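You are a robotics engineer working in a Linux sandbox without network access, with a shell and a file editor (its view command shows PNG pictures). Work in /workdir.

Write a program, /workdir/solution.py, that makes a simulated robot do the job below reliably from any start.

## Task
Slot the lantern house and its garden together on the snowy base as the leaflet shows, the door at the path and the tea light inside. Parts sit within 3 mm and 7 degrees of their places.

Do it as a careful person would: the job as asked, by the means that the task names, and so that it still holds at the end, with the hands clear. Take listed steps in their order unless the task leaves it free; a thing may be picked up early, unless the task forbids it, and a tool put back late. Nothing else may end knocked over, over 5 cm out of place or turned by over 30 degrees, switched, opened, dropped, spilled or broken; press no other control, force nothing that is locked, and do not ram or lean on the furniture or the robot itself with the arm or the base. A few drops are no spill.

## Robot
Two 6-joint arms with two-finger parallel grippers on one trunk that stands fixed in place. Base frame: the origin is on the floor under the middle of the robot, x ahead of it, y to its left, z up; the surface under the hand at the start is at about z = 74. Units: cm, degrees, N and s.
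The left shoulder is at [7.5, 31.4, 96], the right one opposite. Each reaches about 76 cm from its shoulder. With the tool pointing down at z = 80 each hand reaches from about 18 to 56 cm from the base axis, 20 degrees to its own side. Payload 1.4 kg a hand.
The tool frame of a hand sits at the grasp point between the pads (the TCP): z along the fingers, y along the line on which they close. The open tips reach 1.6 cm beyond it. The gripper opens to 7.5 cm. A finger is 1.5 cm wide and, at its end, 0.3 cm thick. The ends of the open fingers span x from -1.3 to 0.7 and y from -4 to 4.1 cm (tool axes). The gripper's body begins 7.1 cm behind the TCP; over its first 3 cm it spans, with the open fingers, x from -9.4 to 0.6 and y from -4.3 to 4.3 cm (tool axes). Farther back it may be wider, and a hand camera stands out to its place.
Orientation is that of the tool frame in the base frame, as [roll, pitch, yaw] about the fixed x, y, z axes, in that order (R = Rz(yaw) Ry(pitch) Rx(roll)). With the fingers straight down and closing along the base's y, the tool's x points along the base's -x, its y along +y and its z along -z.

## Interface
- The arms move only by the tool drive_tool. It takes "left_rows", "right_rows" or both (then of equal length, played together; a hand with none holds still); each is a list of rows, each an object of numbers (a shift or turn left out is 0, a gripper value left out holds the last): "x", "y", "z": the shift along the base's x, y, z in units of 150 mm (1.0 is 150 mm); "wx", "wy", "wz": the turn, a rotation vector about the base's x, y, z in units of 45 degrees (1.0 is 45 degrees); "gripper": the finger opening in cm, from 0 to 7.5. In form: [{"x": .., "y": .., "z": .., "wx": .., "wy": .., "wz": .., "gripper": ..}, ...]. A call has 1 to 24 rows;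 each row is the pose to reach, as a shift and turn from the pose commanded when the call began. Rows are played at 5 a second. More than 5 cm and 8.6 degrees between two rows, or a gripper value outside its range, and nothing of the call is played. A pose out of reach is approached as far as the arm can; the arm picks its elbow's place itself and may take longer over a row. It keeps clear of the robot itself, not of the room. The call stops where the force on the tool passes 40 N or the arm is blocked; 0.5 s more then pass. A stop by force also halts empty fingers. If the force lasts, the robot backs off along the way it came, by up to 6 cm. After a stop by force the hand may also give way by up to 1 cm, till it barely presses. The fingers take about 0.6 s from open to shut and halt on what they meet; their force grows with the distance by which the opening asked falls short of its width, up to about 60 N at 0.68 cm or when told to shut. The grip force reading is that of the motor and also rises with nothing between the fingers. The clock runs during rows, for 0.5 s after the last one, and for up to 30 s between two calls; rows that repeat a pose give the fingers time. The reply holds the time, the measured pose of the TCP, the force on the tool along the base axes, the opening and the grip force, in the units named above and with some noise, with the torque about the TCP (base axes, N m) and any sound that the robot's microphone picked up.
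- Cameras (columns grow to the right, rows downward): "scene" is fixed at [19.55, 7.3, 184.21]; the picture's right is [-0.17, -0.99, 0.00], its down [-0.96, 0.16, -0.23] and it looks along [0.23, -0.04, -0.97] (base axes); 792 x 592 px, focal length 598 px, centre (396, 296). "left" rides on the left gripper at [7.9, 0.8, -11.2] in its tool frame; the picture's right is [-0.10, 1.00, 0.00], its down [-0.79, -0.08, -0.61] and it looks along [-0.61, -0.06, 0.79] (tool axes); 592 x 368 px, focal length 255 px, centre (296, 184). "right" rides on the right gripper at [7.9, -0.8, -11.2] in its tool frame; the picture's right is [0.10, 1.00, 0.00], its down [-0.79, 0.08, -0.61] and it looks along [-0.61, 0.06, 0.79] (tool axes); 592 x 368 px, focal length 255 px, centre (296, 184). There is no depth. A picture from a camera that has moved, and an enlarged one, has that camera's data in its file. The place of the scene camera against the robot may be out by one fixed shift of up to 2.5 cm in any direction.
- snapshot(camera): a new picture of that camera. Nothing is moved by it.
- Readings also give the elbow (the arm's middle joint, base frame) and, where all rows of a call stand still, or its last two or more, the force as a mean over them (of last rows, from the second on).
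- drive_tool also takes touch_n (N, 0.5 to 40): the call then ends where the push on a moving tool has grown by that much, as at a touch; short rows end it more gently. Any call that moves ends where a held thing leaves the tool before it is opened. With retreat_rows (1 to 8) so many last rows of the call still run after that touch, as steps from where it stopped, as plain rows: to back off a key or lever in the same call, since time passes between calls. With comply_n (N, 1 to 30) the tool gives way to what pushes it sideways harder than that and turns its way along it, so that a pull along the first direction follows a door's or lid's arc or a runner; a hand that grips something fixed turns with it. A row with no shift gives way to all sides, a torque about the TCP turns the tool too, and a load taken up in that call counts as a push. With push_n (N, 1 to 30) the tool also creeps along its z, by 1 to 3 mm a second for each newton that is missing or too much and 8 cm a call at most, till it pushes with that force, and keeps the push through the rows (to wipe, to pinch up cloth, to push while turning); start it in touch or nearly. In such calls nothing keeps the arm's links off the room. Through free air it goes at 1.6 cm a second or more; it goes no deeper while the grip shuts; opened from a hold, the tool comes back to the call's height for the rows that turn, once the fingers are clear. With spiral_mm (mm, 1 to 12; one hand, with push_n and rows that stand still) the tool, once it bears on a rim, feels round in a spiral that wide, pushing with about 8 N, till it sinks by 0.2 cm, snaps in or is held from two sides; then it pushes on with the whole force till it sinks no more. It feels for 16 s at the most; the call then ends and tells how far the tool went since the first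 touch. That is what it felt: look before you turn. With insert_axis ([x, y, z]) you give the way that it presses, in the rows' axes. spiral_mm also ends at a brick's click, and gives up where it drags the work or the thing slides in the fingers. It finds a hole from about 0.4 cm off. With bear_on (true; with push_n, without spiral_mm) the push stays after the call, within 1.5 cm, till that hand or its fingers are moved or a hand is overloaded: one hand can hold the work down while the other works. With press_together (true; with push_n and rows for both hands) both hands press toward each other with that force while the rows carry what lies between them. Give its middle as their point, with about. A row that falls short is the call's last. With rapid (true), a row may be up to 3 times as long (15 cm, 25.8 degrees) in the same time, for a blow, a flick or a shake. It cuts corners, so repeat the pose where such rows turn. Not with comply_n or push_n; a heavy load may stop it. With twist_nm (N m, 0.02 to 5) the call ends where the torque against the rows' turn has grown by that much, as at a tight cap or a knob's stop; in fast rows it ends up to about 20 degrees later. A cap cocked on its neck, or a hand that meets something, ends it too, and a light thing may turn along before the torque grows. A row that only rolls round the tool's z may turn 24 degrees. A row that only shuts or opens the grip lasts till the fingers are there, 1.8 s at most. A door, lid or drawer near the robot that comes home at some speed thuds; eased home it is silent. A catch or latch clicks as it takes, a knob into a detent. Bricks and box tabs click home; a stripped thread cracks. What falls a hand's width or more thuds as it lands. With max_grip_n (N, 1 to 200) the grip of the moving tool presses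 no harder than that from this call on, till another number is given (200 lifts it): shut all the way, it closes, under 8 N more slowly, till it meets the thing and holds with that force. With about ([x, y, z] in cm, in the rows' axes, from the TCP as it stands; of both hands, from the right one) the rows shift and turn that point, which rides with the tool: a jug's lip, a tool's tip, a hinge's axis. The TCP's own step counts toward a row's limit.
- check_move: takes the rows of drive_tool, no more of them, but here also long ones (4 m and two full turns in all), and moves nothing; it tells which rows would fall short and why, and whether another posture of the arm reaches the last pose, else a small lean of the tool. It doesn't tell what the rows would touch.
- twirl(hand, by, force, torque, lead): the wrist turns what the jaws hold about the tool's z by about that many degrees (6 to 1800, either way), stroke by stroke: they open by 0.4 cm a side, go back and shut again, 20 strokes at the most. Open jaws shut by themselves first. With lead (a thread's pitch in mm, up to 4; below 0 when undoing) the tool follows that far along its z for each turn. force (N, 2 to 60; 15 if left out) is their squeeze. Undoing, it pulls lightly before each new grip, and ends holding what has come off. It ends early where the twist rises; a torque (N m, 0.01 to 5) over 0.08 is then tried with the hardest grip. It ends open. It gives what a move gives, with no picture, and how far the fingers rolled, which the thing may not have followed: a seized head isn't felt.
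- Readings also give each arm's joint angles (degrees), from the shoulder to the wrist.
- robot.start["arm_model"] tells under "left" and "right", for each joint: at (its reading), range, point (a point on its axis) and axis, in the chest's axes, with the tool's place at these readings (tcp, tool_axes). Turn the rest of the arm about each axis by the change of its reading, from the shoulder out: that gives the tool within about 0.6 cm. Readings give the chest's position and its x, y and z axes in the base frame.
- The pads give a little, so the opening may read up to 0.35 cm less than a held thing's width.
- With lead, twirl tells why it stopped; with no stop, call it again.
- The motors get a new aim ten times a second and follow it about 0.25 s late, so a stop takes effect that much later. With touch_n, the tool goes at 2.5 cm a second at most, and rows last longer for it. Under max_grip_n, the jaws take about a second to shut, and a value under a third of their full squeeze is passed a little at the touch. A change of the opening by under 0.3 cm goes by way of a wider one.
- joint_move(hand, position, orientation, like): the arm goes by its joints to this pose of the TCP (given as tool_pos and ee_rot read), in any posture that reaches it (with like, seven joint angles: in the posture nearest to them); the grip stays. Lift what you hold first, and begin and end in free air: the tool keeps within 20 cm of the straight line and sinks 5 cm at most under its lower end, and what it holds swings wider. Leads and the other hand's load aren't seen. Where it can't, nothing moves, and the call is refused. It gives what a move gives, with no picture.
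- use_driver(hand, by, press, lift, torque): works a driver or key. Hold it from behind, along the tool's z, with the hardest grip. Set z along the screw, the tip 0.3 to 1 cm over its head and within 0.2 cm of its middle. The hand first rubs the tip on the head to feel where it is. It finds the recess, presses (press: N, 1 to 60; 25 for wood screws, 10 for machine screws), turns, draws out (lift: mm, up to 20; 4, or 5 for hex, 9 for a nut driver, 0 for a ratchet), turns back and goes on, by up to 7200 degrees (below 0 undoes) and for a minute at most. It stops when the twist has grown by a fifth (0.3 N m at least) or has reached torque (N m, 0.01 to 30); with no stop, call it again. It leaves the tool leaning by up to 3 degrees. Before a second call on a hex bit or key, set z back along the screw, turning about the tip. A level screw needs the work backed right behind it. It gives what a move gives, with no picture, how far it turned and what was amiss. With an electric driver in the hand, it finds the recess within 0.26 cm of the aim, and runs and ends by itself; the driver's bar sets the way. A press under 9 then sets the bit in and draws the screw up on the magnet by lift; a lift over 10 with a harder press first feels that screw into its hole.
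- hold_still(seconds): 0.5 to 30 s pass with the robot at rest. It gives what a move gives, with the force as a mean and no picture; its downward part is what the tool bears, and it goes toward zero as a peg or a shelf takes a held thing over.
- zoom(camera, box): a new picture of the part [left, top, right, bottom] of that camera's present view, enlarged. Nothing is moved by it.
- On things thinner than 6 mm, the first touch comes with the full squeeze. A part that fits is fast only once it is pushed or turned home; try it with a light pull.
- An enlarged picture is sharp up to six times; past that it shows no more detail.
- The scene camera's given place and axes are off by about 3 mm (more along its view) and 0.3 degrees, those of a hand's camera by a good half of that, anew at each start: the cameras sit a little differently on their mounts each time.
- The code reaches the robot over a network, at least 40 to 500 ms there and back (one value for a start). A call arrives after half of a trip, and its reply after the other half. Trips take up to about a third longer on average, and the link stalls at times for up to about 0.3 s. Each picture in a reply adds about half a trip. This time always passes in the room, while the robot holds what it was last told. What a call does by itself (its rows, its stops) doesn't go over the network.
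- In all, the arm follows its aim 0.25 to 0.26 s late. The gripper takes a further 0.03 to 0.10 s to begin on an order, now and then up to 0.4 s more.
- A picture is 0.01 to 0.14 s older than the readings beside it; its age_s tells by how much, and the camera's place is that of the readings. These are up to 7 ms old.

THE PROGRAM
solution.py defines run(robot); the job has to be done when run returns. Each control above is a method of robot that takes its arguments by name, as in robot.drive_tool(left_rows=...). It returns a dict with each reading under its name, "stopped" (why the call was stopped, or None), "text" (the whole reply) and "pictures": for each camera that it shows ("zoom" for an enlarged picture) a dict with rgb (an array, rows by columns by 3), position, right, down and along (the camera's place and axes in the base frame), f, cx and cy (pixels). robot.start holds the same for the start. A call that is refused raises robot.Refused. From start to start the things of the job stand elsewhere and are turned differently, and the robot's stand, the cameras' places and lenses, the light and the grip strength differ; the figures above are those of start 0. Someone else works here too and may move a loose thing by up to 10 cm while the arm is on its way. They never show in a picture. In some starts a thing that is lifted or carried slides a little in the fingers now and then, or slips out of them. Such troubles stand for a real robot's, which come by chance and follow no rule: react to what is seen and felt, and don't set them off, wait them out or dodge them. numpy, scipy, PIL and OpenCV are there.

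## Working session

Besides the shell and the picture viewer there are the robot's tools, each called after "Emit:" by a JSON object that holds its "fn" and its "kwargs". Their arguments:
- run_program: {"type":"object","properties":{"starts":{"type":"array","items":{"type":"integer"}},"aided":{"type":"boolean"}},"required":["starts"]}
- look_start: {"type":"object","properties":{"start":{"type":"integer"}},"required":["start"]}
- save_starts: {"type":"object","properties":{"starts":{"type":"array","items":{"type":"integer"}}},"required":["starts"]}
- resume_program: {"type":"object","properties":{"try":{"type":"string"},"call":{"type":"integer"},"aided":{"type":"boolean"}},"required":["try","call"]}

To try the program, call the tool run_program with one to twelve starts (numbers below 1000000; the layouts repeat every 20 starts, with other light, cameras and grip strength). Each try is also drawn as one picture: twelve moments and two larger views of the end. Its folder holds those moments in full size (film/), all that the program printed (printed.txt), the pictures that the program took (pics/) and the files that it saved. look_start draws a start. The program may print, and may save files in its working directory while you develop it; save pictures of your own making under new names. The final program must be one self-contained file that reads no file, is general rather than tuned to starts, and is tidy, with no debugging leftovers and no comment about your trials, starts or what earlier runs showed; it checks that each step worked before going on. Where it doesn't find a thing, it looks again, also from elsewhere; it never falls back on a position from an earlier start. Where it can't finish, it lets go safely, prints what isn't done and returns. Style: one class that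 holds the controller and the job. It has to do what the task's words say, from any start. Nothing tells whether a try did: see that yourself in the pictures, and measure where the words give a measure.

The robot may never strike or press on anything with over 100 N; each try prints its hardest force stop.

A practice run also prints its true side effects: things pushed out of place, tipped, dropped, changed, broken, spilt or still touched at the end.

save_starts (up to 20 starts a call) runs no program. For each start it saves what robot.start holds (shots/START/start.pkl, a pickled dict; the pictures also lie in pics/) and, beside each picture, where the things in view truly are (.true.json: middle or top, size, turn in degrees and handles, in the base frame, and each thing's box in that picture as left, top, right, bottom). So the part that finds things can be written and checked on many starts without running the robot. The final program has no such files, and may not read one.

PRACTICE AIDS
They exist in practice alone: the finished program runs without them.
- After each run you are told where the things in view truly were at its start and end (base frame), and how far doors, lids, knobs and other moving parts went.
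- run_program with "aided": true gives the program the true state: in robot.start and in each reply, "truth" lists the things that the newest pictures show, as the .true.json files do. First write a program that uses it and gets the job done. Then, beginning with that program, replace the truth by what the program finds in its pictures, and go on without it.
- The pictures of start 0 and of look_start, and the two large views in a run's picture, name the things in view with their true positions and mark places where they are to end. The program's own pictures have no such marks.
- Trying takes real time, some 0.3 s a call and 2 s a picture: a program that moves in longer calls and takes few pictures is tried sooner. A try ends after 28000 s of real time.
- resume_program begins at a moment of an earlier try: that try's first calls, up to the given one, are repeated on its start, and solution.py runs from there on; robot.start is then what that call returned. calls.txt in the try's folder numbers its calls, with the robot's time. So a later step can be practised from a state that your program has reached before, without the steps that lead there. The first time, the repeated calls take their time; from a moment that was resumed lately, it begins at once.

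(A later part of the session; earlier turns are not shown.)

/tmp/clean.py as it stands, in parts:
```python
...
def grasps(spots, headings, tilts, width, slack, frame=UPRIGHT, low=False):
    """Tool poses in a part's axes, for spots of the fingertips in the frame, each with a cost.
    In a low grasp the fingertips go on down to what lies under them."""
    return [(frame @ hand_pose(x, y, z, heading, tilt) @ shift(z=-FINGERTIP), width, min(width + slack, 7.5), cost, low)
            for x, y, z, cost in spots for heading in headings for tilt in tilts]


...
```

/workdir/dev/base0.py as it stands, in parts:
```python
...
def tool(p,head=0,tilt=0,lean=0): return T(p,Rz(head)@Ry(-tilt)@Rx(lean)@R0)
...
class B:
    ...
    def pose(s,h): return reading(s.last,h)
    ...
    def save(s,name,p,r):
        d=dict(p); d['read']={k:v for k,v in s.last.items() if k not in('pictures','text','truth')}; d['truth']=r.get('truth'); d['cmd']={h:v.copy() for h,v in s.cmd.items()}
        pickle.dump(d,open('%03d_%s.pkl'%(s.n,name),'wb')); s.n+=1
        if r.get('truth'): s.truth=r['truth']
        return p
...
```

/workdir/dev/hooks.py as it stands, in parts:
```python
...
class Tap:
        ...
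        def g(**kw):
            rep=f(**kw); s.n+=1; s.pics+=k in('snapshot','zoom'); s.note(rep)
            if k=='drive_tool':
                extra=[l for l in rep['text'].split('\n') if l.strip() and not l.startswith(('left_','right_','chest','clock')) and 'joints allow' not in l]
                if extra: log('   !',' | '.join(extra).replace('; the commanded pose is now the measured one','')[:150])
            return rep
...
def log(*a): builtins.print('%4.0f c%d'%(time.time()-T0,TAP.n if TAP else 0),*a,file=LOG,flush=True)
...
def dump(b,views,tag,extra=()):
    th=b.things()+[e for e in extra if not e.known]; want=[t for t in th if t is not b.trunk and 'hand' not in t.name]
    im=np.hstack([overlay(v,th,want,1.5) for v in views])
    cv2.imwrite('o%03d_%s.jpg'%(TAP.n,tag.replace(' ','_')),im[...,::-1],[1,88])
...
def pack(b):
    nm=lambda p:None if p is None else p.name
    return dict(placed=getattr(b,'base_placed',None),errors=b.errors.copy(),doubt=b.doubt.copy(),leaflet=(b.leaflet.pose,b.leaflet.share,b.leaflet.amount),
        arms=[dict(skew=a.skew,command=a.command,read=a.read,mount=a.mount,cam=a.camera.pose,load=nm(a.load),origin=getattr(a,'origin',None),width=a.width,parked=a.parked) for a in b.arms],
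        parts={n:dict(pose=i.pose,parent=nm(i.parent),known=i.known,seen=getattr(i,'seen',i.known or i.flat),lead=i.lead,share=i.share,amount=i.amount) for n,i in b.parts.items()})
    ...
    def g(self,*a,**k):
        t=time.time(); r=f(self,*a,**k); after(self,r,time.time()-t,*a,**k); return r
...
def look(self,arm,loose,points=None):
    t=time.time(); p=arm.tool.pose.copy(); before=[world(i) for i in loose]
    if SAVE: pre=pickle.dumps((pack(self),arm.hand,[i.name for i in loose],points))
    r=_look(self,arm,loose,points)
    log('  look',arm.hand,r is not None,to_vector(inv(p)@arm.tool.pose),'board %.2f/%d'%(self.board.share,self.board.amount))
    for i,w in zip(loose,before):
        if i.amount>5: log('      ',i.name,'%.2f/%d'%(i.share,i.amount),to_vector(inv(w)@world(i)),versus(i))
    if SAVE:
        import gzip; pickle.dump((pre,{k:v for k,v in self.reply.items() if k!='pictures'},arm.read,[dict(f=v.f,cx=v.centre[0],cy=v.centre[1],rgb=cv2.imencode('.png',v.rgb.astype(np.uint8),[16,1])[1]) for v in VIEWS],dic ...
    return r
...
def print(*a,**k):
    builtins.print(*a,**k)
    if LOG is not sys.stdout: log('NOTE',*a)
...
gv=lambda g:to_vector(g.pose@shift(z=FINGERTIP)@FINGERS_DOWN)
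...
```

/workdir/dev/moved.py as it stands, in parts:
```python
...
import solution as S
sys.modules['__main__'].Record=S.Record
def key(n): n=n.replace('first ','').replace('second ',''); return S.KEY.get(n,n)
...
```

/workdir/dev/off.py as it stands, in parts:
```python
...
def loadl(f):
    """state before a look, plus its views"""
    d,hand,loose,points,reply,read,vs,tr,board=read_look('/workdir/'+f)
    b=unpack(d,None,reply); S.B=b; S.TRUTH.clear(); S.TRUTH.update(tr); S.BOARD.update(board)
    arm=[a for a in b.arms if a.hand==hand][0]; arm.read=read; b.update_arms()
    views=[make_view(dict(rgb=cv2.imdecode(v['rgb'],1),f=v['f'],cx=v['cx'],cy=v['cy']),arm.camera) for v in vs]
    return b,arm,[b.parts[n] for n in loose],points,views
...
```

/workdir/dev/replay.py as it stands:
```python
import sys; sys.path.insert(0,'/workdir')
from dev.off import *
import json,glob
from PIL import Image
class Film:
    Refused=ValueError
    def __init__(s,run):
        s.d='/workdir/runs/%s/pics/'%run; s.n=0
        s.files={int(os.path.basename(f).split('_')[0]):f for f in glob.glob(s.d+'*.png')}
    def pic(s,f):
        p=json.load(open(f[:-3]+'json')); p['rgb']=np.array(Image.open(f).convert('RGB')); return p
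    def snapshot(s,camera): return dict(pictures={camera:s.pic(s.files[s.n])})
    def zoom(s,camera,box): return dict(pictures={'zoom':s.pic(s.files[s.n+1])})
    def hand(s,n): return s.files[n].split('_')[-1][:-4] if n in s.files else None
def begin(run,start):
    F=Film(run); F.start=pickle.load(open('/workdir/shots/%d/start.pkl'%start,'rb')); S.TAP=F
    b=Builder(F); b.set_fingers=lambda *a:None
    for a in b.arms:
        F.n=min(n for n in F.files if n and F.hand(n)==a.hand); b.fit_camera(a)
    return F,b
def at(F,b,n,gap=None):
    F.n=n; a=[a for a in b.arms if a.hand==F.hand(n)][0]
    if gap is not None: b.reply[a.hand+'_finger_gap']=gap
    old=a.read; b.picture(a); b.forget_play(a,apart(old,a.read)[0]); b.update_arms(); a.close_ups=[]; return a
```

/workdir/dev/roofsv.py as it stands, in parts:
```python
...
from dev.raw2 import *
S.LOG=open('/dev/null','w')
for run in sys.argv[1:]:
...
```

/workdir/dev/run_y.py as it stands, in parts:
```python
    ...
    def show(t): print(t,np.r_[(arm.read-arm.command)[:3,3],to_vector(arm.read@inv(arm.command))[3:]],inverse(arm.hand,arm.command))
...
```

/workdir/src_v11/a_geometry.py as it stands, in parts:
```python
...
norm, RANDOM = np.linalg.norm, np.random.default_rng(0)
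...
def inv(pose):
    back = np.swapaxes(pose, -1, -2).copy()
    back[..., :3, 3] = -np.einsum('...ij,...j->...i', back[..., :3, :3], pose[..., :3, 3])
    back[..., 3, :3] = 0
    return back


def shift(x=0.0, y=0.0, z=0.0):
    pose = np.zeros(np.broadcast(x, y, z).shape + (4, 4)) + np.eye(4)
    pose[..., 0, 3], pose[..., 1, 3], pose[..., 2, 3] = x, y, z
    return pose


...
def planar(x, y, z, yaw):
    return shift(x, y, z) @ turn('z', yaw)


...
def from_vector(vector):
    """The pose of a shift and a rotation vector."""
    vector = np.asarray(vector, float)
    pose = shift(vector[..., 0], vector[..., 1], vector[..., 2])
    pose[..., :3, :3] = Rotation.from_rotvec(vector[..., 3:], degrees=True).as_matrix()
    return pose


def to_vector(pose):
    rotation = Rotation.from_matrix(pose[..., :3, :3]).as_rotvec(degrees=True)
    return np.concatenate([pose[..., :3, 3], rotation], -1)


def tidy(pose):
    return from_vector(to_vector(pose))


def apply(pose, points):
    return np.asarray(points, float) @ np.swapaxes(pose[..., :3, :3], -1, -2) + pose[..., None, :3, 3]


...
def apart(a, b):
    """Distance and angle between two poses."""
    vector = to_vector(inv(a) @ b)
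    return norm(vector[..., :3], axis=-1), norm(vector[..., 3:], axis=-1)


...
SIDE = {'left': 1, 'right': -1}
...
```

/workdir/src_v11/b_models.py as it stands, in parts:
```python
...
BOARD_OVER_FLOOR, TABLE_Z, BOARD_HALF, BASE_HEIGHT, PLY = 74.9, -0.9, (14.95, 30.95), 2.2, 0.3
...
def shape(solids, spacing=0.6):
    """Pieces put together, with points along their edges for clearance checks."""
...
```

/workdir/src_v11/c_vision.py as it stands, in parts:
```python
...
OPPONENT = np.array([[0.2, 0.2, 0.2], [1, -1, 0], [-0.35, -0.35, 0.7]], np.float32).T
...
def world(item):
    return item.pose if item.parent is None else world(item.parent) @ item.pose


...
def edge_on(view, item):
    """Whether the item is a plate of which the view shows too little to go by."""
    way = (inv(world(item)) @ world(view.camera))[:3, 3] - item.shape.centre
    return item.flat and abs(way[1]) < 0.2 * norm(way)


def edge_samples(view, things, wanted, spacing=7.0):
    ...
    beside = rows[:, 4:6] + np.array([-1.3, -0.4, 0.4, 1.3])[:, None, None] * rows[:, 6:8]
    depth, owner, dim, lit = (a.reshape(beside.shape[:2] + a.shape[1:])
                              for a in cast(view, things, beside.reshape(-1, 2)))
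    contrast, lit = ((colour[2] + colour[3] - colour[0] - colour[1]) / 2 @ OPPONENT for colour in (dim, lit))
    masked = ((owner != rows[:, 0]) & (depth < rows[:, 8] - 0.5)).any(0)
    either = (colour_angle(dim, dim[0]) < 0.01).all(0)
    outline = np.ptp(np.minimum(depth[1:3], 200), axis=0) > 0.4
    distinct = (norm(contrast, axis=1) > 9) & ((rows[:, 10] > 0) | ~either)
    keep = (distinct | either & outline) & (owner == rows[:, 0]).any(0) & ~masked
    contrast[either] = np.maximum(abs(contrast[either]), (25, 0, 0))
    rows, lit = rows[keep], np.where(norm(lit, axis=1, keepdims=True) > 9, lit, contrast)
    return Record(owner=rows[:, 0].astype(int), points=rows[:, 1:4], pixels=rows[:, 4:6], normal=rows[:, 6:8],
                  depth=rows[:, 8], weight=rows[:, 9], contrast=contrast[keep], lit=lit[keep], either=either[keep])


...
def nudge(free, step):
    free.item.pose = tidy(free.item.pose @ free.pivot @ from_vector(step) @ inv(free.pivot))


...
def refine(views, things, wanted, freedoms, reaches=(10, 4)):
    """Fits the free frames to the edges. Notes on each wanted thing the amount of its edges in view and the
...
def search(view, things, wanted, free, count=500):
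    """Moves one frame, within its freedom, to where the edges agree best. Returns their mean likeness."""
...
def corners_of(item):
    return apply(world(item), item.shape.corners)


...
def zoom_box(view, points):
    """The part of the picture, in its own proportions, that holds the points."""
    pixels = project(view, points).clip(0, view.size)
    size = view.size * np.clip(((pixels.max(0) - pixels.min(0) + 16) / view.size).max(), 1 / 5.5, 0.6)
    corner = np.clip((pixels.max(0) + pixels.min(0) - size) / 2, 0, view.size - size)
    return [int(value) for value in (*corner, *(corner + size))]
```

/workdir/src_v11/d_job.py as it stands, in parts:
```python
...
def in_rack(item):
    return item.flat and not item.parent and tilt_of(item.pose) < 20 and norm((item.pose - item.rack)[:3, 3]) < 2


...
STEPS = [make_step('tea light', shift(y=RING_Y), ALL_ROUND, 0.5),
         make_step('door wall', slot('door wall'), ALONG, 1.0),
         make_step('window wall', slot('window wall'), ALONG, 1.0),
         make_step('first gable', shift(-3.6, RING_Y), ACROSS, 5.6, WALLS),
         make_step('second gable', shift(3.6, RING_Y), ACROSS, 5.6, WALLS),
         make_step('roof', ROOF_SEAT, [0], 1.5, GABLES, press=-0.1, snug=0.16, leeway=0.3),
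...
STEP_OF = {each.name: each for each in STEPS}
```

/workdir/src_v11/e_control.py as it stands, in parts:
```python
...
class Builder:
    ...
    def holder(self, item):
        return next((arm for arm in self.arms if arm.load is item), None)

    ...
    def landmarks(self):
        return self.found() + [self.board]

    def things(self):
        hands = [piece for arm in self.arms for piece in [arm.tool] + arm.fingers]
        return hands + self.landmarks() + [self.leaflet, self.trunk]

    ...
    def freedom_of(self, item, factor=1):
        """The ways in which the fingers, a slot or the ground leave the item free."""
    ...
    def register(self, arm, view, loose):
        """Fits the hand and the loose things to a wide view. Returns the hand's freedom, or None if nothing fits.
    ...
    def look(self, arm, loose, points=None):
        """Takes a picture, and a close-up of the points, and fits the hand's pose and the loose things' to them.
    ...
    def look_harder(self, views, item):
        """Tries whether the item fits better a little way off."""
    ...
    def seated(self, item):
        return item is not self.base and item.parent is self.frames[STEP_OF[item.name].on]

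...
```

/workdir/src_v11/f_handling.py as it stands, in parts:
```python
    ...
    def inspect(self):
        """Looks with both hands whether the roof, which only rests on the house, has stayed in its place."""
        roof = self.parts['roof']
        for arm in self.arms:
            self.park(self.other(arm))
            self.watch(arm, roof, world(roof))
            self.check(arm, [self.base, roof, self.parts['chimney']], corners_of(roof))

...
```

```bash
cd /workdir; export OMP_NUM_THREADS=1; cat > dev/r207.py <<'EOF'
from replay import *
def prep():
    F,b=begin('040_start207',207)
    b.errors[:3]=(-39.5,-12,0); b.doubt[:3,:3]=np.diag([.3,.3,.5])**2
    b.base.pose=planar(-4.1,0,BASE_HEIGHT,75); b.base.known=True; b.base.lead=99
    for st in STEPS[:-2]:
        i=b.parts[st.name]; i.pose,i.parent,i.known=st.seats[0],b.frames[st.on],True
    L=S.LOG; S.LOG=open('/dev/null','w')
    for n in sorted(F.files):
        if 640<n<846 and F.hand(n) in SIDE:
            if n==817: i=b.parts['snowman']; i.pose,i.parent=STEPS[-2].seats[0],b.base
            a=at(F,b,n,7.5 if F.hand(n)=='right' else 1.7); 
            if n>800: S.LOG=L
            b.look(a,[b.base] if n<821 else [b.parts['fence']],corners_of(b.parts['fence']) if n>821 else None)
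    return F,b
if __name__=='__main__':
    F,b=prep(); it=b.parts['fence']; a,w=b.arms
    rel=inv(world(it))@a.tool.pose; k=np.argmin(np.add(*apart(rel,it.grasps.pose))); g=it.grasps[k]; print('grasp',gv(g))
    pads=shift(z=1.2); slide=to_vector(inv(a.tool.pose@pads)@world(it)@g.pose@pads); print('slide',slide); slide*=[1,0,1,0,1,0]
    it.pose,it.parent=tidy(pads@from_vector(slide)@inv(pads)@inv(g.pose)),a.tool; a.load,a.width=it,g.width; first=it.pose
    pickle.dump((pack(b),b.reply),open('/tmp/s207.pk','wb'))
    for n in sorted(F.files):
        if 850<n<950 and F.hand(n) in SIDE:
            x=at(F,b,n,7.5 if F.hand(n)=='right' else 0.22)
            seats=world(b.base)@STEPS[-1].seats; seat=seats[apart(seats,world(it))[1].argmin()]
            scene=np.vstack([corners_of(it),apply(seat,it.shape.corners)])
            b.look(x,[it] if x is w else [b.base]+[it]*(n==854),scene)
            if x is w: print('   at',to_vector(inv(seat)@world(it)),'in hand',to_vector(inv(first)@it.pose),'edge_on',edge_on(VIEWS[0],it))
            if n in(864,866,930,932): show(b,VIEWS[1:],'/tmp/o%d.png'%n,1.5)
EOF
python3 dev/r207.py | cut -c1-150
```

```text
   0 c8 camera left [ 0.15 -0.09 -0.36 -0.01 -0.12 -0.01] [0.89 0.87]
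   1 c13 camera right [-0.11 -0.08  0.03  0.08 -0.13  0.01] [0.82 0.83]
   8 c801   look right True [ 0.02  0.01 -0.03 -0.   -0.01  0.02] board 0.86/239
   8 c801        base 0.98/95 [-0.09 -0.08 -0.    0.   -0.   -0.01] 
   8 c804   look left True [ 0.11 -0.02 -0.03 -0.05  0.05 -0.12] board 0.96/355
   8 c804        base 0.83/120 [0.1  0.08 0.   0.   0.   0.03] 
   8 c806   look right True [ 0.01 -0.   -0.02 -0.   -0.    0.  ] board 0.86/241
   8 c806        base 0.98/94 [-0.09 -0.07 -0.    0.   -0.   -0.01] 
   8 c809   look left True [ 0.04 -0.02  0.   -0.03 -0.02 -0.05] board 0.95/357
   8 c809        base 0.83/118 [ 0.09  0.07  0.   -0.    0.    0.  ] 
   8 c811   look right True [ 0.01  0.01 -0.02  0.03  0.    0.01] board 0.87/238
   8 c811        base 0.97/94 [-0.1  -0.08 -0.    0.   -0.   -0.03] 
   8 c817   look left True [-0.05 -0.02  0.03  0.02 -0.05  0.08] board 0.96/368
   8 c817        base 1.00/108 [ 0.1   0.08  0.   -0.    0.   -0.02] 
   9 c819   look right True [ 0.01  0.01 -0.01 -0.01  0.01  0.02] board 0.85/245
   9 c819        base 0.97/92 [-0.09 -0.08 -0.    0.   -0.   -0.01] 
   9 c828   look left True [ 0.07 -0.01  0.19 -0.3  -0.27  0.04] board 0.99/1058
   9 c832   look left True [ 0.08  0.02  0.03 -0.09 -0.12  0.09] board 0.99/1195
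   9 c835   look left True [-0.   -0.02  0.02 -0.04 -0.09  0.01] board 0.99/1156
  10 c838   look left True [ 0.01  0.03  0.01 -0.04 -0.06 -0.02] board 0.98/1190
  10 c841   look left True [ 0.    0.01  0.01 -0.01 -0.02 -0.  ] board 0.99/1155
  10 c845   look left True [ 0.    0.02  0.03 -0.06  0.01  0.  ] board 0.98/1112
grasp [  0.    0.    2.2   0.   -0.  180. ]
slide [ 0.05  0.09 -0.09  0.07 -0.17  0.03]
  11 c854   look left True [ 0.09  0.03  0.   -0.   -0.03 -0.09] board 0.99/838
  11 c854        base 1.00/140 [0.12 0.05 0.   0.   0.   0.24] 
  11 c859   look left True [ 0.07 -0.05  0.01 -0.05 -0.09 -0.  ] board 0.98/688
  11 c859        base 1.00/148 [ 0.02 -0.01  0.    0.    0.   -0.03] 
  12 c861   look right True [ 0.07 -0.16 -0.05 -0.07 -0.11  0.07] board 0.94/814
  12 c861        fence 0.39/138 [-0.03  0.   -0.    0.05  0.49  0.2 ] 
   at [-0.08  0.04  2.15  0.07  0.56  0.46] in hand [-0.03  0.   -0.    0.05  0.49  0.2 ] edge_on False
  12 c864   look left True [ 0.03 -0.01 -0.01 -0.08 -0.14  0.02] board 0.98/642
  12 c864        base 0.97/171 [0.01 0.   0.   0.   0.   0.01] 
  12 c866   look right True [ 0.01 -0.04 -0.01 -0.08 -0.01  0.03] board 0.94/777
  12 c866        fence 0.33/130 [ 0.02  0.   -0.03  0.02 -0.03  0.09] 
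   at [-0.   -0.02  1.42 -0.19  0.06  0.1 ] in hand [-0.    0.   -0.03  0.07  0.46  0.29] edge_on False
  13 c869   look left True [-0.13 -0.06 -0.02 -0.06 -0.    0.26] board 0.98/657
  13 c869        base 0.95/170 [ 0.   -0.    0.    0.    0.    0.03] 
  13 c871   look right True [ 0.   -0.02 -0.   -0.05 -0.    0.  ] board 0.94/782
  13 c871        fence 0.44/140 [-0.67 -0.03  0.3  -0.75  2.02 -2.29] 
   at [-0.33 -0.03  1.67 -0.57  2.87 -0.53] in hand [-0.67 -0.03  0.27 -0.7   2.47 -2.  ] edge_on False
  13 c875   look left True [-0.02 -0.03  0.   -0.05 -0.01  0.08] board 0.98/647
  13 c875        base 0.91/143 [-0.    0.   -0.    0.    0.   -0.03] 
  14 c877   look right True [-0.   -0.01 -0.   -0.02 -0.   -0.  ] board 0.94/804
  14 c877        fence 0.39/138 [ 0.06  0.   -0.04  0.01 -0.41 -0.02] 
   at [-0.05  0.03  1.69 -0.62  2.42 -0.13] in hand [-0.61 -0.03  0.23 -0.7   2.06 -2.01] edge_on False
  14 c880   look left True [ 0.04  0.   -0.01 -0.04  0.04 -0.03] board 0.98/670
  14 c880        base 0.91/145 [-0.   -0.   -0.    0.    0.   -0.02] 
  14 c882   look right True [ 0.   -0.   -0.01 -0.01 -0.   -0.01] board 0.94/792
  14 c882        fence 0.44/141 [ 0.04  0.   -0.03  0.01 -0.11  0.01] 
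   at [ 0.   -0.02  1.57 -0.92  2.68 -0.04] in hand [-0.57 -0.03  0.2  -0.69  1.95 -2.01] edge_on False
  15 c889   look left True [ 0.13  0.03  0.09  0.02 -0.05 -0.23] board 0.98/699
  15 c889        base 0.95/142 [-0.01  0.    0.    0.    0.    0.  ] 
  15 c891   look right True [-0.01  0.   -0.01 -0.03  0.   -0.03] board 0.93/809
  15 c891        fence 0.40/135 [ 0.06  0.   -0.04  0.01 -0.26  0.01] 
   at [ 0.05 -0.18  1.78 -0.59  0.82  0.44] in hand [-0.51 -0.03  0.15 -0.69  1.69 -2.  ] edge_on False
  15 c894   look left True [ 0.05  0.02 -0.06 -0.08 -0.05 -0.02] board 0.98/655
  15 c894        base 0.97/141 [ 0.01  0.   -0.    0.    0.    0.03] 
  16 c896   look right True [ 0.   -0.    0.01 -0.04  0.    0.01] board 0.95/796
  16 c896        fence 0.41/136 [-0.03 -0.    0.05  0.01 -0.17 -0.03] 
   at [-0.02 -0.    1.83 -0.91  1.05 -0.  ] in hand [-0.54 -0.03  0.2  -0.68  1.52 -2.03] edge_on False
  16 c899   look left True [-0.12 -0.09 -0.02  0.03 -0.05  0.23] board 0.98/632
  16 c899        base 0.94/161 [-0.01 -0.    0.    0.    0.    0.  ] 
  16 c901   look right True [-0.01 -0.01 -0.   -0.03  0.   -0.  ] board 0.94/778
  16 c901        fence 0.40/138 [-0.12 -0.    0.03  0.01 -0.18  0.  ] 
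   at [-0.28  0.11  1.52 -0.12  1.48  0.  ] in hand [-0.65 -0.03  0.24 -0.67  1.33 -2.02] edge_on False
  17 c904   look left True [ 0.05  0.01  0.02 -0.03 -0.06 -0.05] board 0.98/662
  17 c904        base 0.90/179 [0.   0.   0.   0.   0.   0.03] 
  17 c906   look right True [ 0.   -0.    0.   -0.02 -0.01 -0.  ] board 0.95/799
  17 c906        fence 0.36/129 [ 0.1   0.    0.   -0.02  0.57 -0.  ] 
   at [ 0.03 -0.07  1.46 -0.52  1.35 -0.24] in hand [-0.55 -0.03  0.24 -0.69  1.91 -2.03] edge_on False
  17 c909   look left True [ 0.04  0.01 -0.   -0.02 -0.05 -0.05] board 0.99/639
  17 c909        base 0.93/170 [0.   0.   0.   0.   0.   0.02] 
  18 c911   look right True [-0.   -0.01  0.   -0.03  0.    0.01] board 0.95/809
  18 c911        fence 0.39/130 [ 0.   -0.    0.01 -0.01  0.13 -0.  ] 
   at [ 0.03 -0.03  1.52 -0.2   0.69 -0.25] in hand [-0.55 -0.03  0.25 -0.69  2.03 -2.03] edge_on False
  18 c917   look left True [ 0.08  0.01  0.07 -0.16  0.02 -0.03] board 0.97/656
  18 c917        base 0.92/155 [0.02 0.02 0.   0.   0.   0.07] 
  18 c919   look right True [-0.01 -0.02 -0.01 -0.05  0.02  0.02] board 0.94/814
  18 c919        fence 0.39/130 [ 0.    0.   -0.03  0.02 -0.37  0.03] 
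   at [-0.11 -0.14  1.78 -0.51 -0.36 -0.03] in hand [-0.55 -0.03  0.22 -0.68  1.66 -2.  ] edge_on False
  19 c922   look left True [-0.06 -0.02 -0.01 -0.05 -0.12  0.07] board 0.98/653
  19 c922        base 0.95/157 [-0.02 -0.02 -0.    0.    0.   -0.14] 
  19 c924   look right True [-0.   -0.01  0.02 -0.04 -0.   -0.  ] board 0.94/784
  19 c924        fence 0.42/129 [-0.02 -0.    0.04  0.   -0.09 -0.03] 
   at [-0.03  0.14  1.56  0.58 -0.62  0.03] in hand [-0.56 -0.03  0.27 -0.68  1.57 -2.03] edge_on False
  19 c930   look left True [-0.08 -0.02  0.02 -0.05 -0.02  0.15] board 0.98/652
  19 c930        base 0.95/168 [-0.    0.    0.    0.    0.    0.02] 
  20 c932   look right True [-0.   -0.    0.   -0.02  0.   -0.01] board 0.95/806
  20 c932        fence 0.40/133 [ 0.02  0.   -0.05  0.02 -0.51 -0.01] 
   at [-0.11  0.02  1.59  0.35 -0.99 -0.06] in hand [-0.54 -0.03  0.21 -0.66  1.05 -2.04] edge_on False
  20 c935   look left True [ 0.03 -0.02 -0.03 -0.02  0.01  0.01] board 0.98/677
  20 c935        base 0.95/167 [0.   0.   0.   0.   0.   0.02] 
  21 c937   look right True [-0.01 -0.   -0.   -0.01  0.01 -0.  ] board 0.94/804
  21 c937        fence 0.41/129 [-0.01 -0.    0.03  0.01 -0.09  0.02] 
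   at [ 0.05 -0.18  1.66  0.39 -0.16  0.02] in hand [-0.55 -0.03  0.24 -0.65  0.96 -2.02] edge_on False
  21 c940   look left True [ 0.03  0.    0.01 -0.01 -0.03 -0.02] board 0.98/653
  21 c940        base 0.86/184 [-0. -0.  0.  0.  0. -0.] 
  21 c942   look right True [ 0.   -0.01  0.   -0.02 -0.    0.  ] board 0.94/782
  21 c942        fence 0.40/120 [ 0.02  0.    0.02  0.    0.32 -0.  ] 
   at [ 0.1  -0.11  1.4   0.46  0.13  0.03] in hand [-0.53 -0.03  0.26 -0.64  1.28 -2.02] edge_on False
  21 c945   look left True [ 0.06  0.04  0.    0.02 -0.07 -0.13] board 0.98/684
  21 c945        base 0.89/181 [-0. -0.  0.  0.  0.  0.] 
  22 c947   look right True [-0.   -0.    0.   -0.01  0.   -0.01] board 0.95/798
  22 c947        fence 0.42/121 [ 0.05  0.   -0.01 -0.02  0.28  0.  ] 
   at [ 0.07 -0.09  1.5   0.04  0.3   0.01] in hand [-0.48 -0.03  0.25 -0.66  1.57 -2.02] edge_on False
```

```bash
cd /workdir; python3 -c "
from PIL import Image
a=Image.open('/tmp/o866.png').crop((300,100,600,420)).resize((750,800),Image.LANCZOS); b=Image.open('/tmp/o932.png').crop((300,100,600,420)).resize((750,800),Image.LANCZOS)
W=Image.new('RGB',(1500,800)); W.paste(a,(0,0)); W.paste(b,(750,0)); W.save('/tmp/m2.png')"
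```

```text
(no output)
```

View /tmp/m2.png

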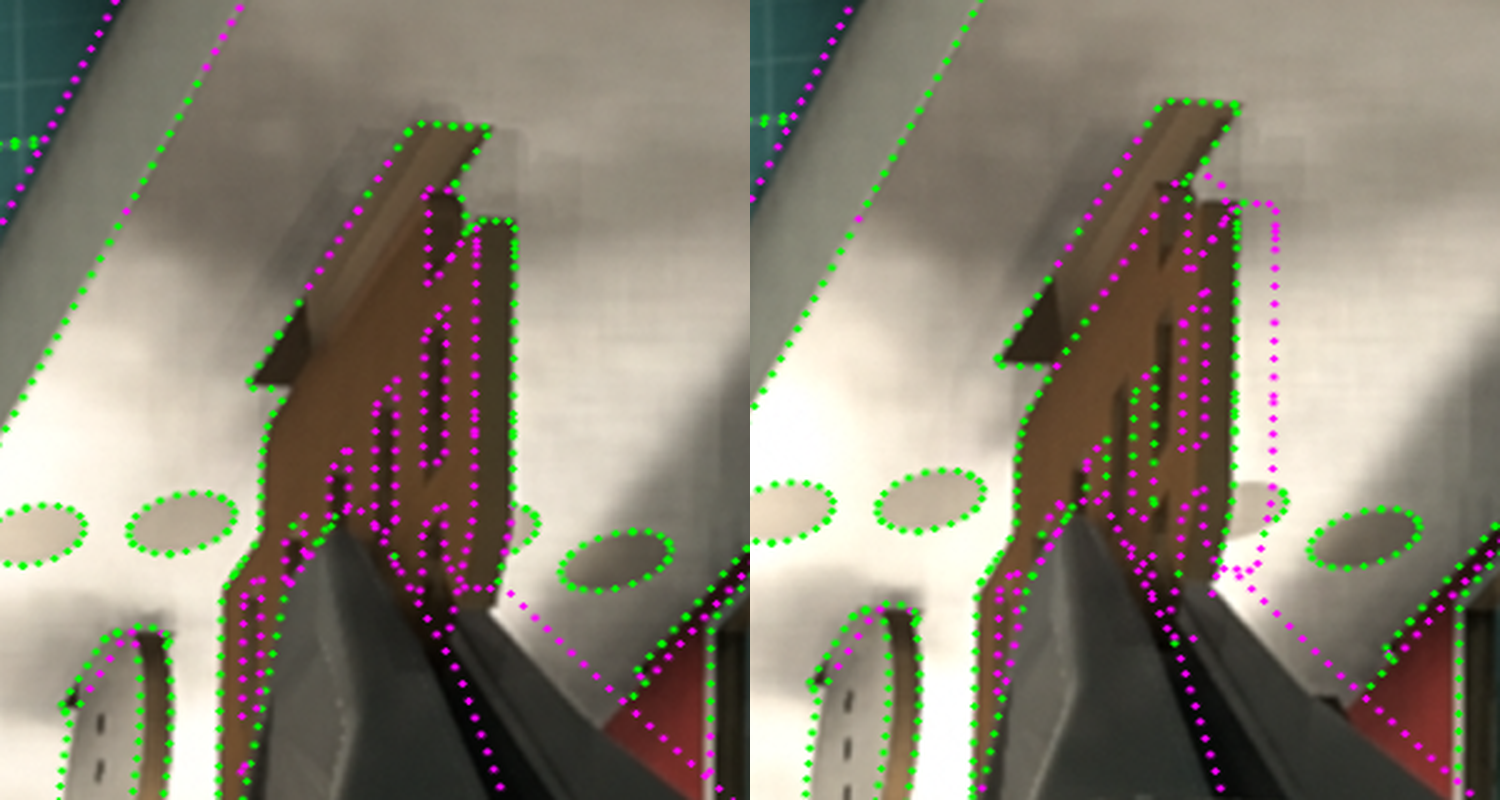

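```bash
cd /workdir; cat > dev/jumps.py <<'EOF'
import re,glob,sys,numpy as np
np.set_printoptions(precision=2,suppress=True,linewidth=200)
from collections import defaultdict
low=defaultdict(list)
for f in sorted(sum([glob.glob('/workdir/runs/%s*/log.txt'%b) for b in sys.argv[1:]],[])):
    held=None; cur=None; last={}
    for l in open(f):
        m=re.match(r' *\d+ c(\d+) +(.*)',l)
        if not m: continue
        c,t=m.groups()
        if t.startswith('STEP'): cur=t
        if t.startswith('closed'): held=cur
        if t.startswith('released') or 'slipped' in t or 'missed' in t: held=None
        m=re.match(r'([a-z ]+) ([\d.]+)/(\d+) \[(.*?)\] err \[(.*?)\]',t)
        if m:
            n=m[1]; mv=np.array(m[4].split(),float); e=np.array(m[5].split(),float); sh=float(m[2])
            if held and held.startswith('STEP '+n):
                low[n.replace('first ','').replace('second ','')].append(sh)
                if (np.linalg.norm(mv[:3])>0.35 or np.linalg.norm(mv[3:])>3) and sh<0.7 and n in last:
                    print(f.split('/')[-2],c,n,'%.2f->%.2f/%s'%(last[n][1],sh,m[3]),mv,'err',last[n][0],e)
            last[n]=e,sh
for n,v in low.items(): print(n,len(v),np.percentile(v,[1,5,25,50]))
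EOF
python3 dev/jumps.py 033 034 035 036 037 039 041
```

```text
035_start126 130 tea light 0.93->0.62/106 [-0.18  0.07 -0.02  1.13  3.92  0.05] err [-0.14  0.05  0.11] [0.01 0.07 0.17]
035_start126 138 tea light 0.62->0.67/251 [ 0.23 -0.05 -0.11 -1.42 -4.94  0.04] err [0.01 0.07 0.17] [ 0.01 -0.    0.02]
035_start128 107 tea light 0.54->0.55/201 [-0.11 -0.04 -0.02 -1.05  4.03  0.03] err [ 0.02 -0.02  0.03] [-0.01 -0.02  0.05]
035_start131 806 snowman 0.59->0.56/58 [-0.02 -0.01  0.18 -4.83  1.59 -2.66] err [-0.04  0.03  0.28] [-0.07 -0.3   0.35]
035_start134 98 tea light 0.80->0.52/93 [-0.31  0.02 -0.07 -0.04  4.53 -0.14] err [-0.1   0.03  0.16] [-0.03  0.2   0.05]
035_start134 105 tea light 0.52->0.66/233 [ 0.36 -0.02  0.02 -0.02 -2.59  0.07] err [-0.03  0.2   0.05] [ 0.07 -0.05  0.1 ]
036_start133 416 chimney 0.97->0.57/118 [-0.08  0.06 -0.36 -0.21  1.68 -0.11] err [ 0.05  0.02 -0.05] [ 0.05  0.05 -0.09]
036_start136 710 snowman 0.80->0.61/102 [ 0.02  0.    0.05  3.11 -1.77  2.6 ] err [ 0.02 -0.03  0.17] [0.02 0.23 0.04]
036_start136 802 fence 0.78->0.56/183 [-0.09  0.   -0.37  0.14  2.27 -0.03] err [ 0.01  0.31 -0.05] [ 0.07 -0.04  0.11]
036_start141 109 tea light 0.60->0.67/84 [-0.52  0.06 -0.14  0.17 -0.73 -0.38] err [-0.35  0.02  0.39] [-0.18  0.34  0.14]
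037_start158 130 tea light 0.76->0.57/94 [-0.22  0.2  -0.12  2.66  4.54 -0.19] err [-0.08  0.04  0.09] [-0.07  0.1   0.03]
037_start158 138 tea light 0.57->0.67/217 [ 0.21 -0.13 -0.02 -2.92 -4.34  0.14] err [-0.07  0.1   0.03] [0.02 0.04 0.07]
037_start158 466 chimney 0.69->0.68/115 [-0.03 -0.05  0.03  0.21 -3.2  -0.1 ] err [ 0.04  0.03 -0.23] [ 0.03  0.14 -0.15]
037_start163 913 fence 0.81->0.68/621 [ 0.04 -0.09 -0.37 -2.2   0.1   0.95] err [-0.17  0.    0.  ] [-0.08  0.   -0.12]
037_start172 404 chimney 0.74->0.67/84 [ 0.16  0.37  0.11  4.43 -0.01 -0.23] err [ 0.07  0.04 -0.12] [-0.11 -0.12  0.07]
037_start174 99 tea light 0.64->0.61/95 [-0.9   0.21  0.23  1.01  1.46 -0.49] err [ 0.13 -0.02  0.07] [-0.33  0.58  0.28]
037_start189 166 tea light 0.76->0.61/104 [-0.69  0.21  0.17  0.15  3.41 -0.32] err [-0.03 -0.    0.07] [-0.47  0.12  0.32]
037_start189 173 tea light 0.61->0.62/200 [ 0.58 -0.16 -0.2  -0.52 -3.22  0.01] err [-0.47  0.12  0.32] [-0.05 -0.06  0.01]
039_start164 90 tea light 0.93->0.47/104 [-0.18  0.17 -0.03  4.2   2.27 -0.03] err [-0.04  0.13  0.14] [0.01 0.04 0.06]
039_start164 97 tea light 0.47->0.64/261 [ 0.07 -0.1  -0.03 -4.12 -2.27  0.04] err [0.01 0.04 0.06] [0.05 0.14 0.05]
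039_start168 95 tea light 0.80->0.68/172 [ 0.31  0.16 -0.14  1.58 -2.66  0.06] err [-0.31 -0.12  0.16] [-0.02 -0.09  0.04]
039_start171 248 first gable 0.57->0.54/107 [ 0.02 -0.01 -0.57 -0.17  0.02  0.04] err [ 0.1  -0.06  0.16] [ 0.05 -0.11  0.19]
039_start172 433 chimney 0.72->0.67/225 [-0.02  0.05  0.06 -2.98  0.4   0.04] err [-0.02  0.14 -0.05] [-0.    0.04  0.  ]
base 89 [0.72 0.8  0.84 0.9 ]
chimney 494 [0.61 0.69 0.76 0.82]
roof 437 [0.74 0.79 0.85 0.89]
tea light 351 [0.51 0.57 0.65 0.71]
door wall 229 [0.67 0.69 0.81 0.86]
window wall 246 [0.61 0.63 0.77 0.82]
gable 352 [0.42 0.46 0.56 0.69]
tabbed half 472 [0.5  0.58 0.73 0.79]
pointed half 355 [0.6  0.68 0.81 0.88]
snowman 213 [0.55 0.62 0.72 0.8 ]
fence 224 [0.33 0.37 0.49 0.58]
```

```bash
cd /workdir; export OMP_NUM_THREADS=1; cat > dev/rim.py <<'EOF'
import sys,re,glob,inspect; sys.path.insert(0,'/workdir')
from dev.off import *
S.LOG=open('/dev/null','w')
name=sys.argv[1]
cases=[]
for f in sorted(sum([glob.glob('/workdir/runs/%s*/log.txt'%b) for b in ('036','037','039','041')],[])):
    held=cur=None; rows=[]
    for l in open(f):
        m=re.match(r' *\d+ c(\d+) +(.*)',l)
        if not m: continue
        c,t=m.groups()
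        if t.startswith('STEP'): cur=t
        if t.startswith('closed'): held=cur
        if t.startswith('released') or 'slipped' in t or 'missed' in t: held=None
        m=re.match(r'([a-z ]+) ([\d.]+)/(\d+) \[',t)
        if m and held and held.startswith('STEP '+m[1]) and m[1].endswith(name): rows.append((float(m[2]),int(c)))
    rows=rows[:-1]
    if rows and os.path.exists(f.replace('log.txt','l%03d.pk'%min(rows)[1])): cases.append((min(rows)[0],f.replace('log.txt','l%03d.pk'%min(rows)[1])[9:]))
src=inspect.getsource(S.edge_samples)
def variant(v):
    s=src
    if 'b' in v: s=s.replace("    rows, lit = rows[keep],","    lit[either] = 0.35 * dim.mean(0)[either] @ OPPONENT\n    rows, lit = rows[keep],")
    if 'd' in v: s=s.replace("(distinct | either & outline)","(distinct | either & outline & ~np.array([t.flat for t in things])[rows[:, 0].astype(int)])")
    exec(s,vars(S))
    ply0=S.ply; tab0=S.tab
    if 'a' in v: S.ply=lambda o,c,r=None:ply0(o,c,c)
    m=getattr(S,name+'_shape')(); S.ply=ply0; return m
V=['-','a','ab','ad']; T=[]
for sh,f in sorted(cases)[:14]:
    b,arm,loose,points,views=loadl(f); it=[i for i in loose if i.name.endswith(name)][0]
    if not b.holder(it): continue
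    out=[]
    variant('-'); hand=b.register(arm,views[0],[]); views[0].enlarged=np.array(zoom_box(views[0],points)); refine(views,b.things(),b.landmarks(),[hand,b.freedom_of(it)]); p0=it.pose
    for v in V:
        it.shape=variant(v); it.pose=p0; refine(views,b.things(),[it],[b.freedom_of(it)]); good=(it.share,it.amount,apart(p0,it.pose)[0]); p1=it.pose; wrong=[0]
        for k in range(12):
            it.pose=p1; fr=b.freedom_of(it,7); nudge(fr,fr.root@RANDOM.normal(size=6)*[1.5,1,1,1,.4,1]); search(views[-1],b.things(),[it],b.freedom_of(it,2),300); refine(views,b.things(),[it],[b.freedom_of(it,2)])
            if apart(p1,it.pose)[0]>0.3: wrong.append(it.share)
        out.append((*good,max(wrong),len(wrong)-1))
    T.append(out); print(f[5:],' | '.join('%.2f/%3d %.2f w%.2f %2d'%o for o in out),flush=True)
print(np.mean(T,0))
EOF
python3 dev/rim.py fence > /tmp/a.txt 2>&1 & python3 dev/rim.py gable > /tmp/b.txt 2>&1; wait; cat /tmp/a.txt /tmp/b.txt
```

```text
039_start177/l924.pk 0.33/143 0.00 w0.23  8 | 0.78/ 97 0.05 w0.41  3 | 0.76/ 98 0.04 w0.41  5 | 0.78/ 77 0.05 w0.40  5
037_start158/l834.pk 0.32/122 0.03 w0.41  8 | 0.84/ 83 0.02 w0.55  5 | 0.83/ 81 0.02 w0.59  9 | 0.79/ 62 0.02 w0.43  8
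039_start189/l924.pk 0.36/363 0.01 w0.28  9 | 0.59/333 0.02 w0.33  9 | 0.58/331 0.02 w0.49 10 | 0.59/333 0.02 w0.49 11
041_start247/l894.pk 0.43/118 0.00 w0.37  8 | 0.76/ 78 0.05 w0.53  9 | 0.83/ 78 0.03 w0.44  5 | 0.78/ 59 0.05 w0.46 10
039_start167/l779.pk 0.45/126 0.00 w0.35  7 | 0.87/ 85 0.03 w0.53  8 | 0.85/ 84 0.04 w0.48  5 | 0.85/ 64 0.03 w0.58  5
041_start207/l795.pk 0.43/131 0.00 w0.25  5 | 0.79/ 87 0.05 w0.37  7 | 0.81/ 87 0.03 w0.62  7 | 0.76/ 65 0.04 w0.60  9
041_start227/l714.pk 0.46/126 0.00 w0.38  7 | 0.88/ 88 0.02 w0.46  6 | 0.89/ 88 0.02 w0.52  7 | 0.86/ 68 0.01 w0.32  3
036_start144/l813.pk 0.47/221 0.00 w0.27  8 | 0.85/178 0.03 w0.59  7 | 0.83/178 0.03 w0.57  9 | 0.86/176 0.03 w0.59  9
039_start164/l745.pk 0.49/211 0.01 w0.33  9 | 0.80/167 0.01 w0.53  8 | 0.80/166 0.01 w0.56  5 | 0.81/165 0.01 w0.52  5
036_start137/l855.pk 0.49/186 0.00 w0.32  8 | 0.74/152 0.05 w0.48 10 | 0.75/152 0.05 w0.48  7 | 0.74/152 0.05 w0.50  7
036_start141/l836.pk 0.49/232 0.00 w0.33  7 | 0.85/187 0.03 w0.56  6 | 0.85/187 0.03 w0.62  6 | 0.85/187 0.03 w0.61  4
039_start168/l764.pk 0.51/142 0.01 w0.37  9 | 0.71/105 0.01 w0.66  6 | 0.73/106 0.01 w0.52  9 | 0.73/102 0.01 w0.69  9
037_start157/l868.pk 0.52/123 0.00 w0.39  8 | 0.68/ 85 0.07 w0.52  9 | 0.75/ 85 0.04 w0.55  5 | 0.75/ 67 0.07 w0.52  5
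[[  0.44 173.16   0.01   0.33   7.77]
 [  0.78 133.25   0.03   0.5    7.15]
 [  0.79 132.83   0.03   0.53   6.85]
 [  0.78 121.82   0.03   0.52   6.92]]
039_start172/l260.pk 0.41/115 0.00 w0.43  9 | 0.70/ 87 0.01 w0.68  6 | 0.70/ 87 0.01 w0.79  5 | 0.66/ 73 0.01 w0.43  6
037_start163/l388.pk 0.41/122 0.01 w0.41  8 | 0.76/ 93 0.02 w0.52  5 | 0.76/ 93 0.02 w0.69  3 | 0.72/ 78 0.01 w0.43  5
039_start170/l269.pk 0.44/133 0.00 w0.20  5 | 0.71/102 0.02 w0.21  3 | 0.71/102 0.02 w0.37  6 | 0.66/ 90 0.02 w0.59  4
037_start172/l295.pk 0.45/122 0.01 w0.42  5 | 0.72/ 93 0.03 w0.71  8 | 0.72/ 93 0.03 w0.50  4 | 0.67/ 80 0.03 w0.61  5
039_start162/l316.pk 0.46/126 0.00 w0.44  6 | 0.83/ 95 0.01 w0.40  6 | 0.87/ 95 0.00 w0.49  5 | 0.83/ 76 0.00 w0.49  5
037_start174/l278.pk 0.52/139 0.00 w0.57  7 | 0.74/107 0.00 w0.45  2 | 0.75/107 0.01 w0.46  5 | 0.76/ 84 0.01 w0.41  7
037_start156/l325.pk 0.52/126 0.00 w0.34  5 | 0.86/ 92 0.01 w0.72  5 | 0.86/ 92 0.01 w0.76  5 | 0.84/ 80 0.01 w0.73  4
039_start171/l312.pk 0.51/101 0.01 w0.45  7 | 0.91/ 73 0.03 w0.56  2 | 0.91/ 73 0.03 w0.88  7 | 0.91/ 60 0.02 w0.91  4
037_start189/l341.pk 0.53/151 0.00 w0.22  7 | 0.77/119 0.01 w0.69  4 | 0.75/119 0.01 w0.64  6 | 0.75/107 0.01 w0.41  3
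039_start166/l378.pk 0.55/139 0.00 w0.25  3 | 0.87/114 0.01 w0.33  5 | 0.87/114 0.01 w0.41  4 | 0.85/104 0.01 w0.18  2
037_start169/l344.pk 0.54/146 0.00 w0.26  3 | 0.77/115 0.01 w0.66  7 | 0.76/115 0.01 w0.65  5 | 0.75/103 0.01 w0.37  4
039_start189/l336.pk 0.55/141 0.00 w0.21  5 | 0.78/111 0.01 w0.19  1 | 0.77/111 0.01 w0.65  9 | 0.75/ 99 0.01 w0.43  7
037_start155/l295.pk 0.58/156 0.01 w0.15  2 | 0.82/125 0.01 w0.70  5 | 0.82/125 0.01 w0.67  4 | 0.82/125 0.01 w0.42  4
039_start173/l340.pk 0.57/165 0.00 w0.30  3 | 0.73/136 0.01 w0.27  4 | 0.73/136 0.01 w0.26  5 | 0.76/114 0.01 w0.31  6
[[  0.5  134.88   0.     0.33   5.36]
 [  0.78 104.97   0.01   0.51   4.5 ]
 [  0.78 104.97   0.01   0.59   5.21]
 [  0.77  91.48   0.01   0.48   4.71]]
```

```bash
cd /workdir; export OMP_NUM_THREADS=1; cat > dev/rim2.py <<'EOF'
import sys,re,glob,random; sys.path.insert(0,'/workdir')
from dev.off import *
from collections import defaultdict
S.LOG=open('/dev/null','w')
name=sys.argv[1]; key=name.split()[-1]
files=sorted(sum([glob.glob('/workdir/runs/%s*/l*.pk'%b) for b in ('039','041')],[])); random.seed(1); random.shuffle(files)
ply0=S.ply; S.ply=lambda o,c,r=None:ply0(o,c,c); A=getattr(S,key+'_shape')(); S.ply=ply0; O=getattr(S,key+'_shape')()
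R=defaultdict(list); t0=time.time()
for f in files:
    if time.time()-t0>280: break
    b,arm,loose,points,views=loadl(f[9:]); it=b.parts[name]
    if b.holder(it) or not it.known or not b.base.known or not (in_rack(it) or b.seated(it)): continue
    hand=b.register(arm,views[0],[])
    if hand is None: continue
    if points is not None: views[0].enlarged=np.array(zoom_box(views[0],points))
    true='rack' if in_rack(it) else 'seat'; p=it.pose
    for where,pose,parent in (('rack',it.rack,None),('seat',STEP_OF[name].seats[0],b.base)):
        out=[]
        for it.shape in (O,A):
            it.pose,it.parent=(p if where==true else pose),parent
            refine(views,b.things(),[it],[b.freedom_of(it)])
            if it.share<.65 and it.amount>20 and where!=true: b.look_harder(views,it)
            out+=[it.share,it.amount]
        if out[1]>30: R[where,where==true].append(out)
for k,v in sorted(R.items()):
    v=np.array(v); print(name,k,len(v),'old',np.percentile(v[:,0],[0,5,50,95,100]),'new',np.percentile(v[:,2],[0,5,50,95,100]),'amount',np.percentile(v[:,3]/v[:,1],[5,50]))
EOF
python3 dev/rim2.py fence > /tmp/a.txt 2>&1 & python3 dev/rim2.py "second gable" > /tmp/b.txt 2>&1; wait; cat /tmp/a.txt /tmp/b.txt; cat dev/lost.sh; head -30 dev/lost2.py
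```

```text
fence ('rack', False) 6 old [0.26 0.27 0.33 0.53 0.56] new [0.31 0.32 0.54 0.7  0.72] amount [0.68 0.91]
fence ('rack', True) 152 old [0.33 0.43 0.65 0.83 0.89] new [0.57 0.67 0.81 0.92 0.95] amount [0.71 0.83]
fence ('seat', False) 286 old [0.   0.04 0.09 0.22 0.32] new [0.   0.05 0.12 0.31 0.67] amount [0.61 0.84]
fence ('seat', True) 4 old [0.55 0.55 0.66 0.92 0.96] new [0.61 0.62 0.79 0.97 0.98] amount [0.75 0.76]
second gable ('rack', False) 189 old [0.   0.   0.05 0.16 0.27] new [0.   0.02 0.08 0.21 0.32] amount [0.82 0.97]
second gable ('rack', True) 64 old [0.6  0.69 0.89 0.98 1.  ] new [0.68 0.74 0.92 0.99 1.  ] amount [0.86 0.98]
second gable ('seat', False) 127 old [0.   0.01 0.04 0.19 0.28] new [0.   0.02 0.09 0.21 0.6 ] amount [0.7  0.91]
second gable ('seat', True) 73 old [0.46 0.5  0.71 0.94 1.  ] new [0.52 0.56 0.86 0.97 1.  ] amount [0.65 0.91]
export OMP_NUM_THREADS=1; cd /workdir; (python3 dev/lost.py 025_start72 025_start73 025_start75 > /tmp/a.txt 2>&1 & python3 dev/lost.py 025_start76 025_start78 025_start79 > /tmp/b.txt 2>&1; wait); cat /tmp/a.txt /tmp/b.txt | sed 's/  */ /g' | cut -c1-190 | tail -50
import sys; sys.path.insert(0,'/workdir')
from dev.lost import *
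S.LOG=open('/dev/null','w'); ims=[]
for spec in sys.argv[1:]:
    run,c=spec.split(':')
    for name,fs in cases(run):
        if not fs or int(re.findall(r'l(\d+)\.pk',fs[0])[0])!=int(c): continue
        G=[]
        for f in fs[:2]:
            b,arm,it,g=glance(f,name)
            if g: G.append(g)
        th=b.landmarks()+[b.leaflet]
        spots,areas=sightings(G[-1],th,it,[b.leaflet]); spots=spots[np.argsort(-areas)]; spots=spots[b.on_table(spots)][:2]
        spot=spots[0]; clues=[colour_clue(g,th,it.shape,spot) for g in G]; P=likely_poses(clues,it,spot)
        S._rec(G,th+[it],it,P,0.3,5); print(name,it.share,it.amount,versus(it))
        row=[]
        for g in G:
            im=overlay(g,th+[it],[it],4,3); p=(project(g,[middle(it)])[0]*4).astype(int); p=np.clip(p,250,np.array(im.shape[1::-1])-250)
            row.append(im[p[1]-250:p[1]+250,p[0]-250:p[0]+250])
        ims+=row
cv2.imwrite('/tmp/m.png',np.hstack(ims)[...,::-1])
```

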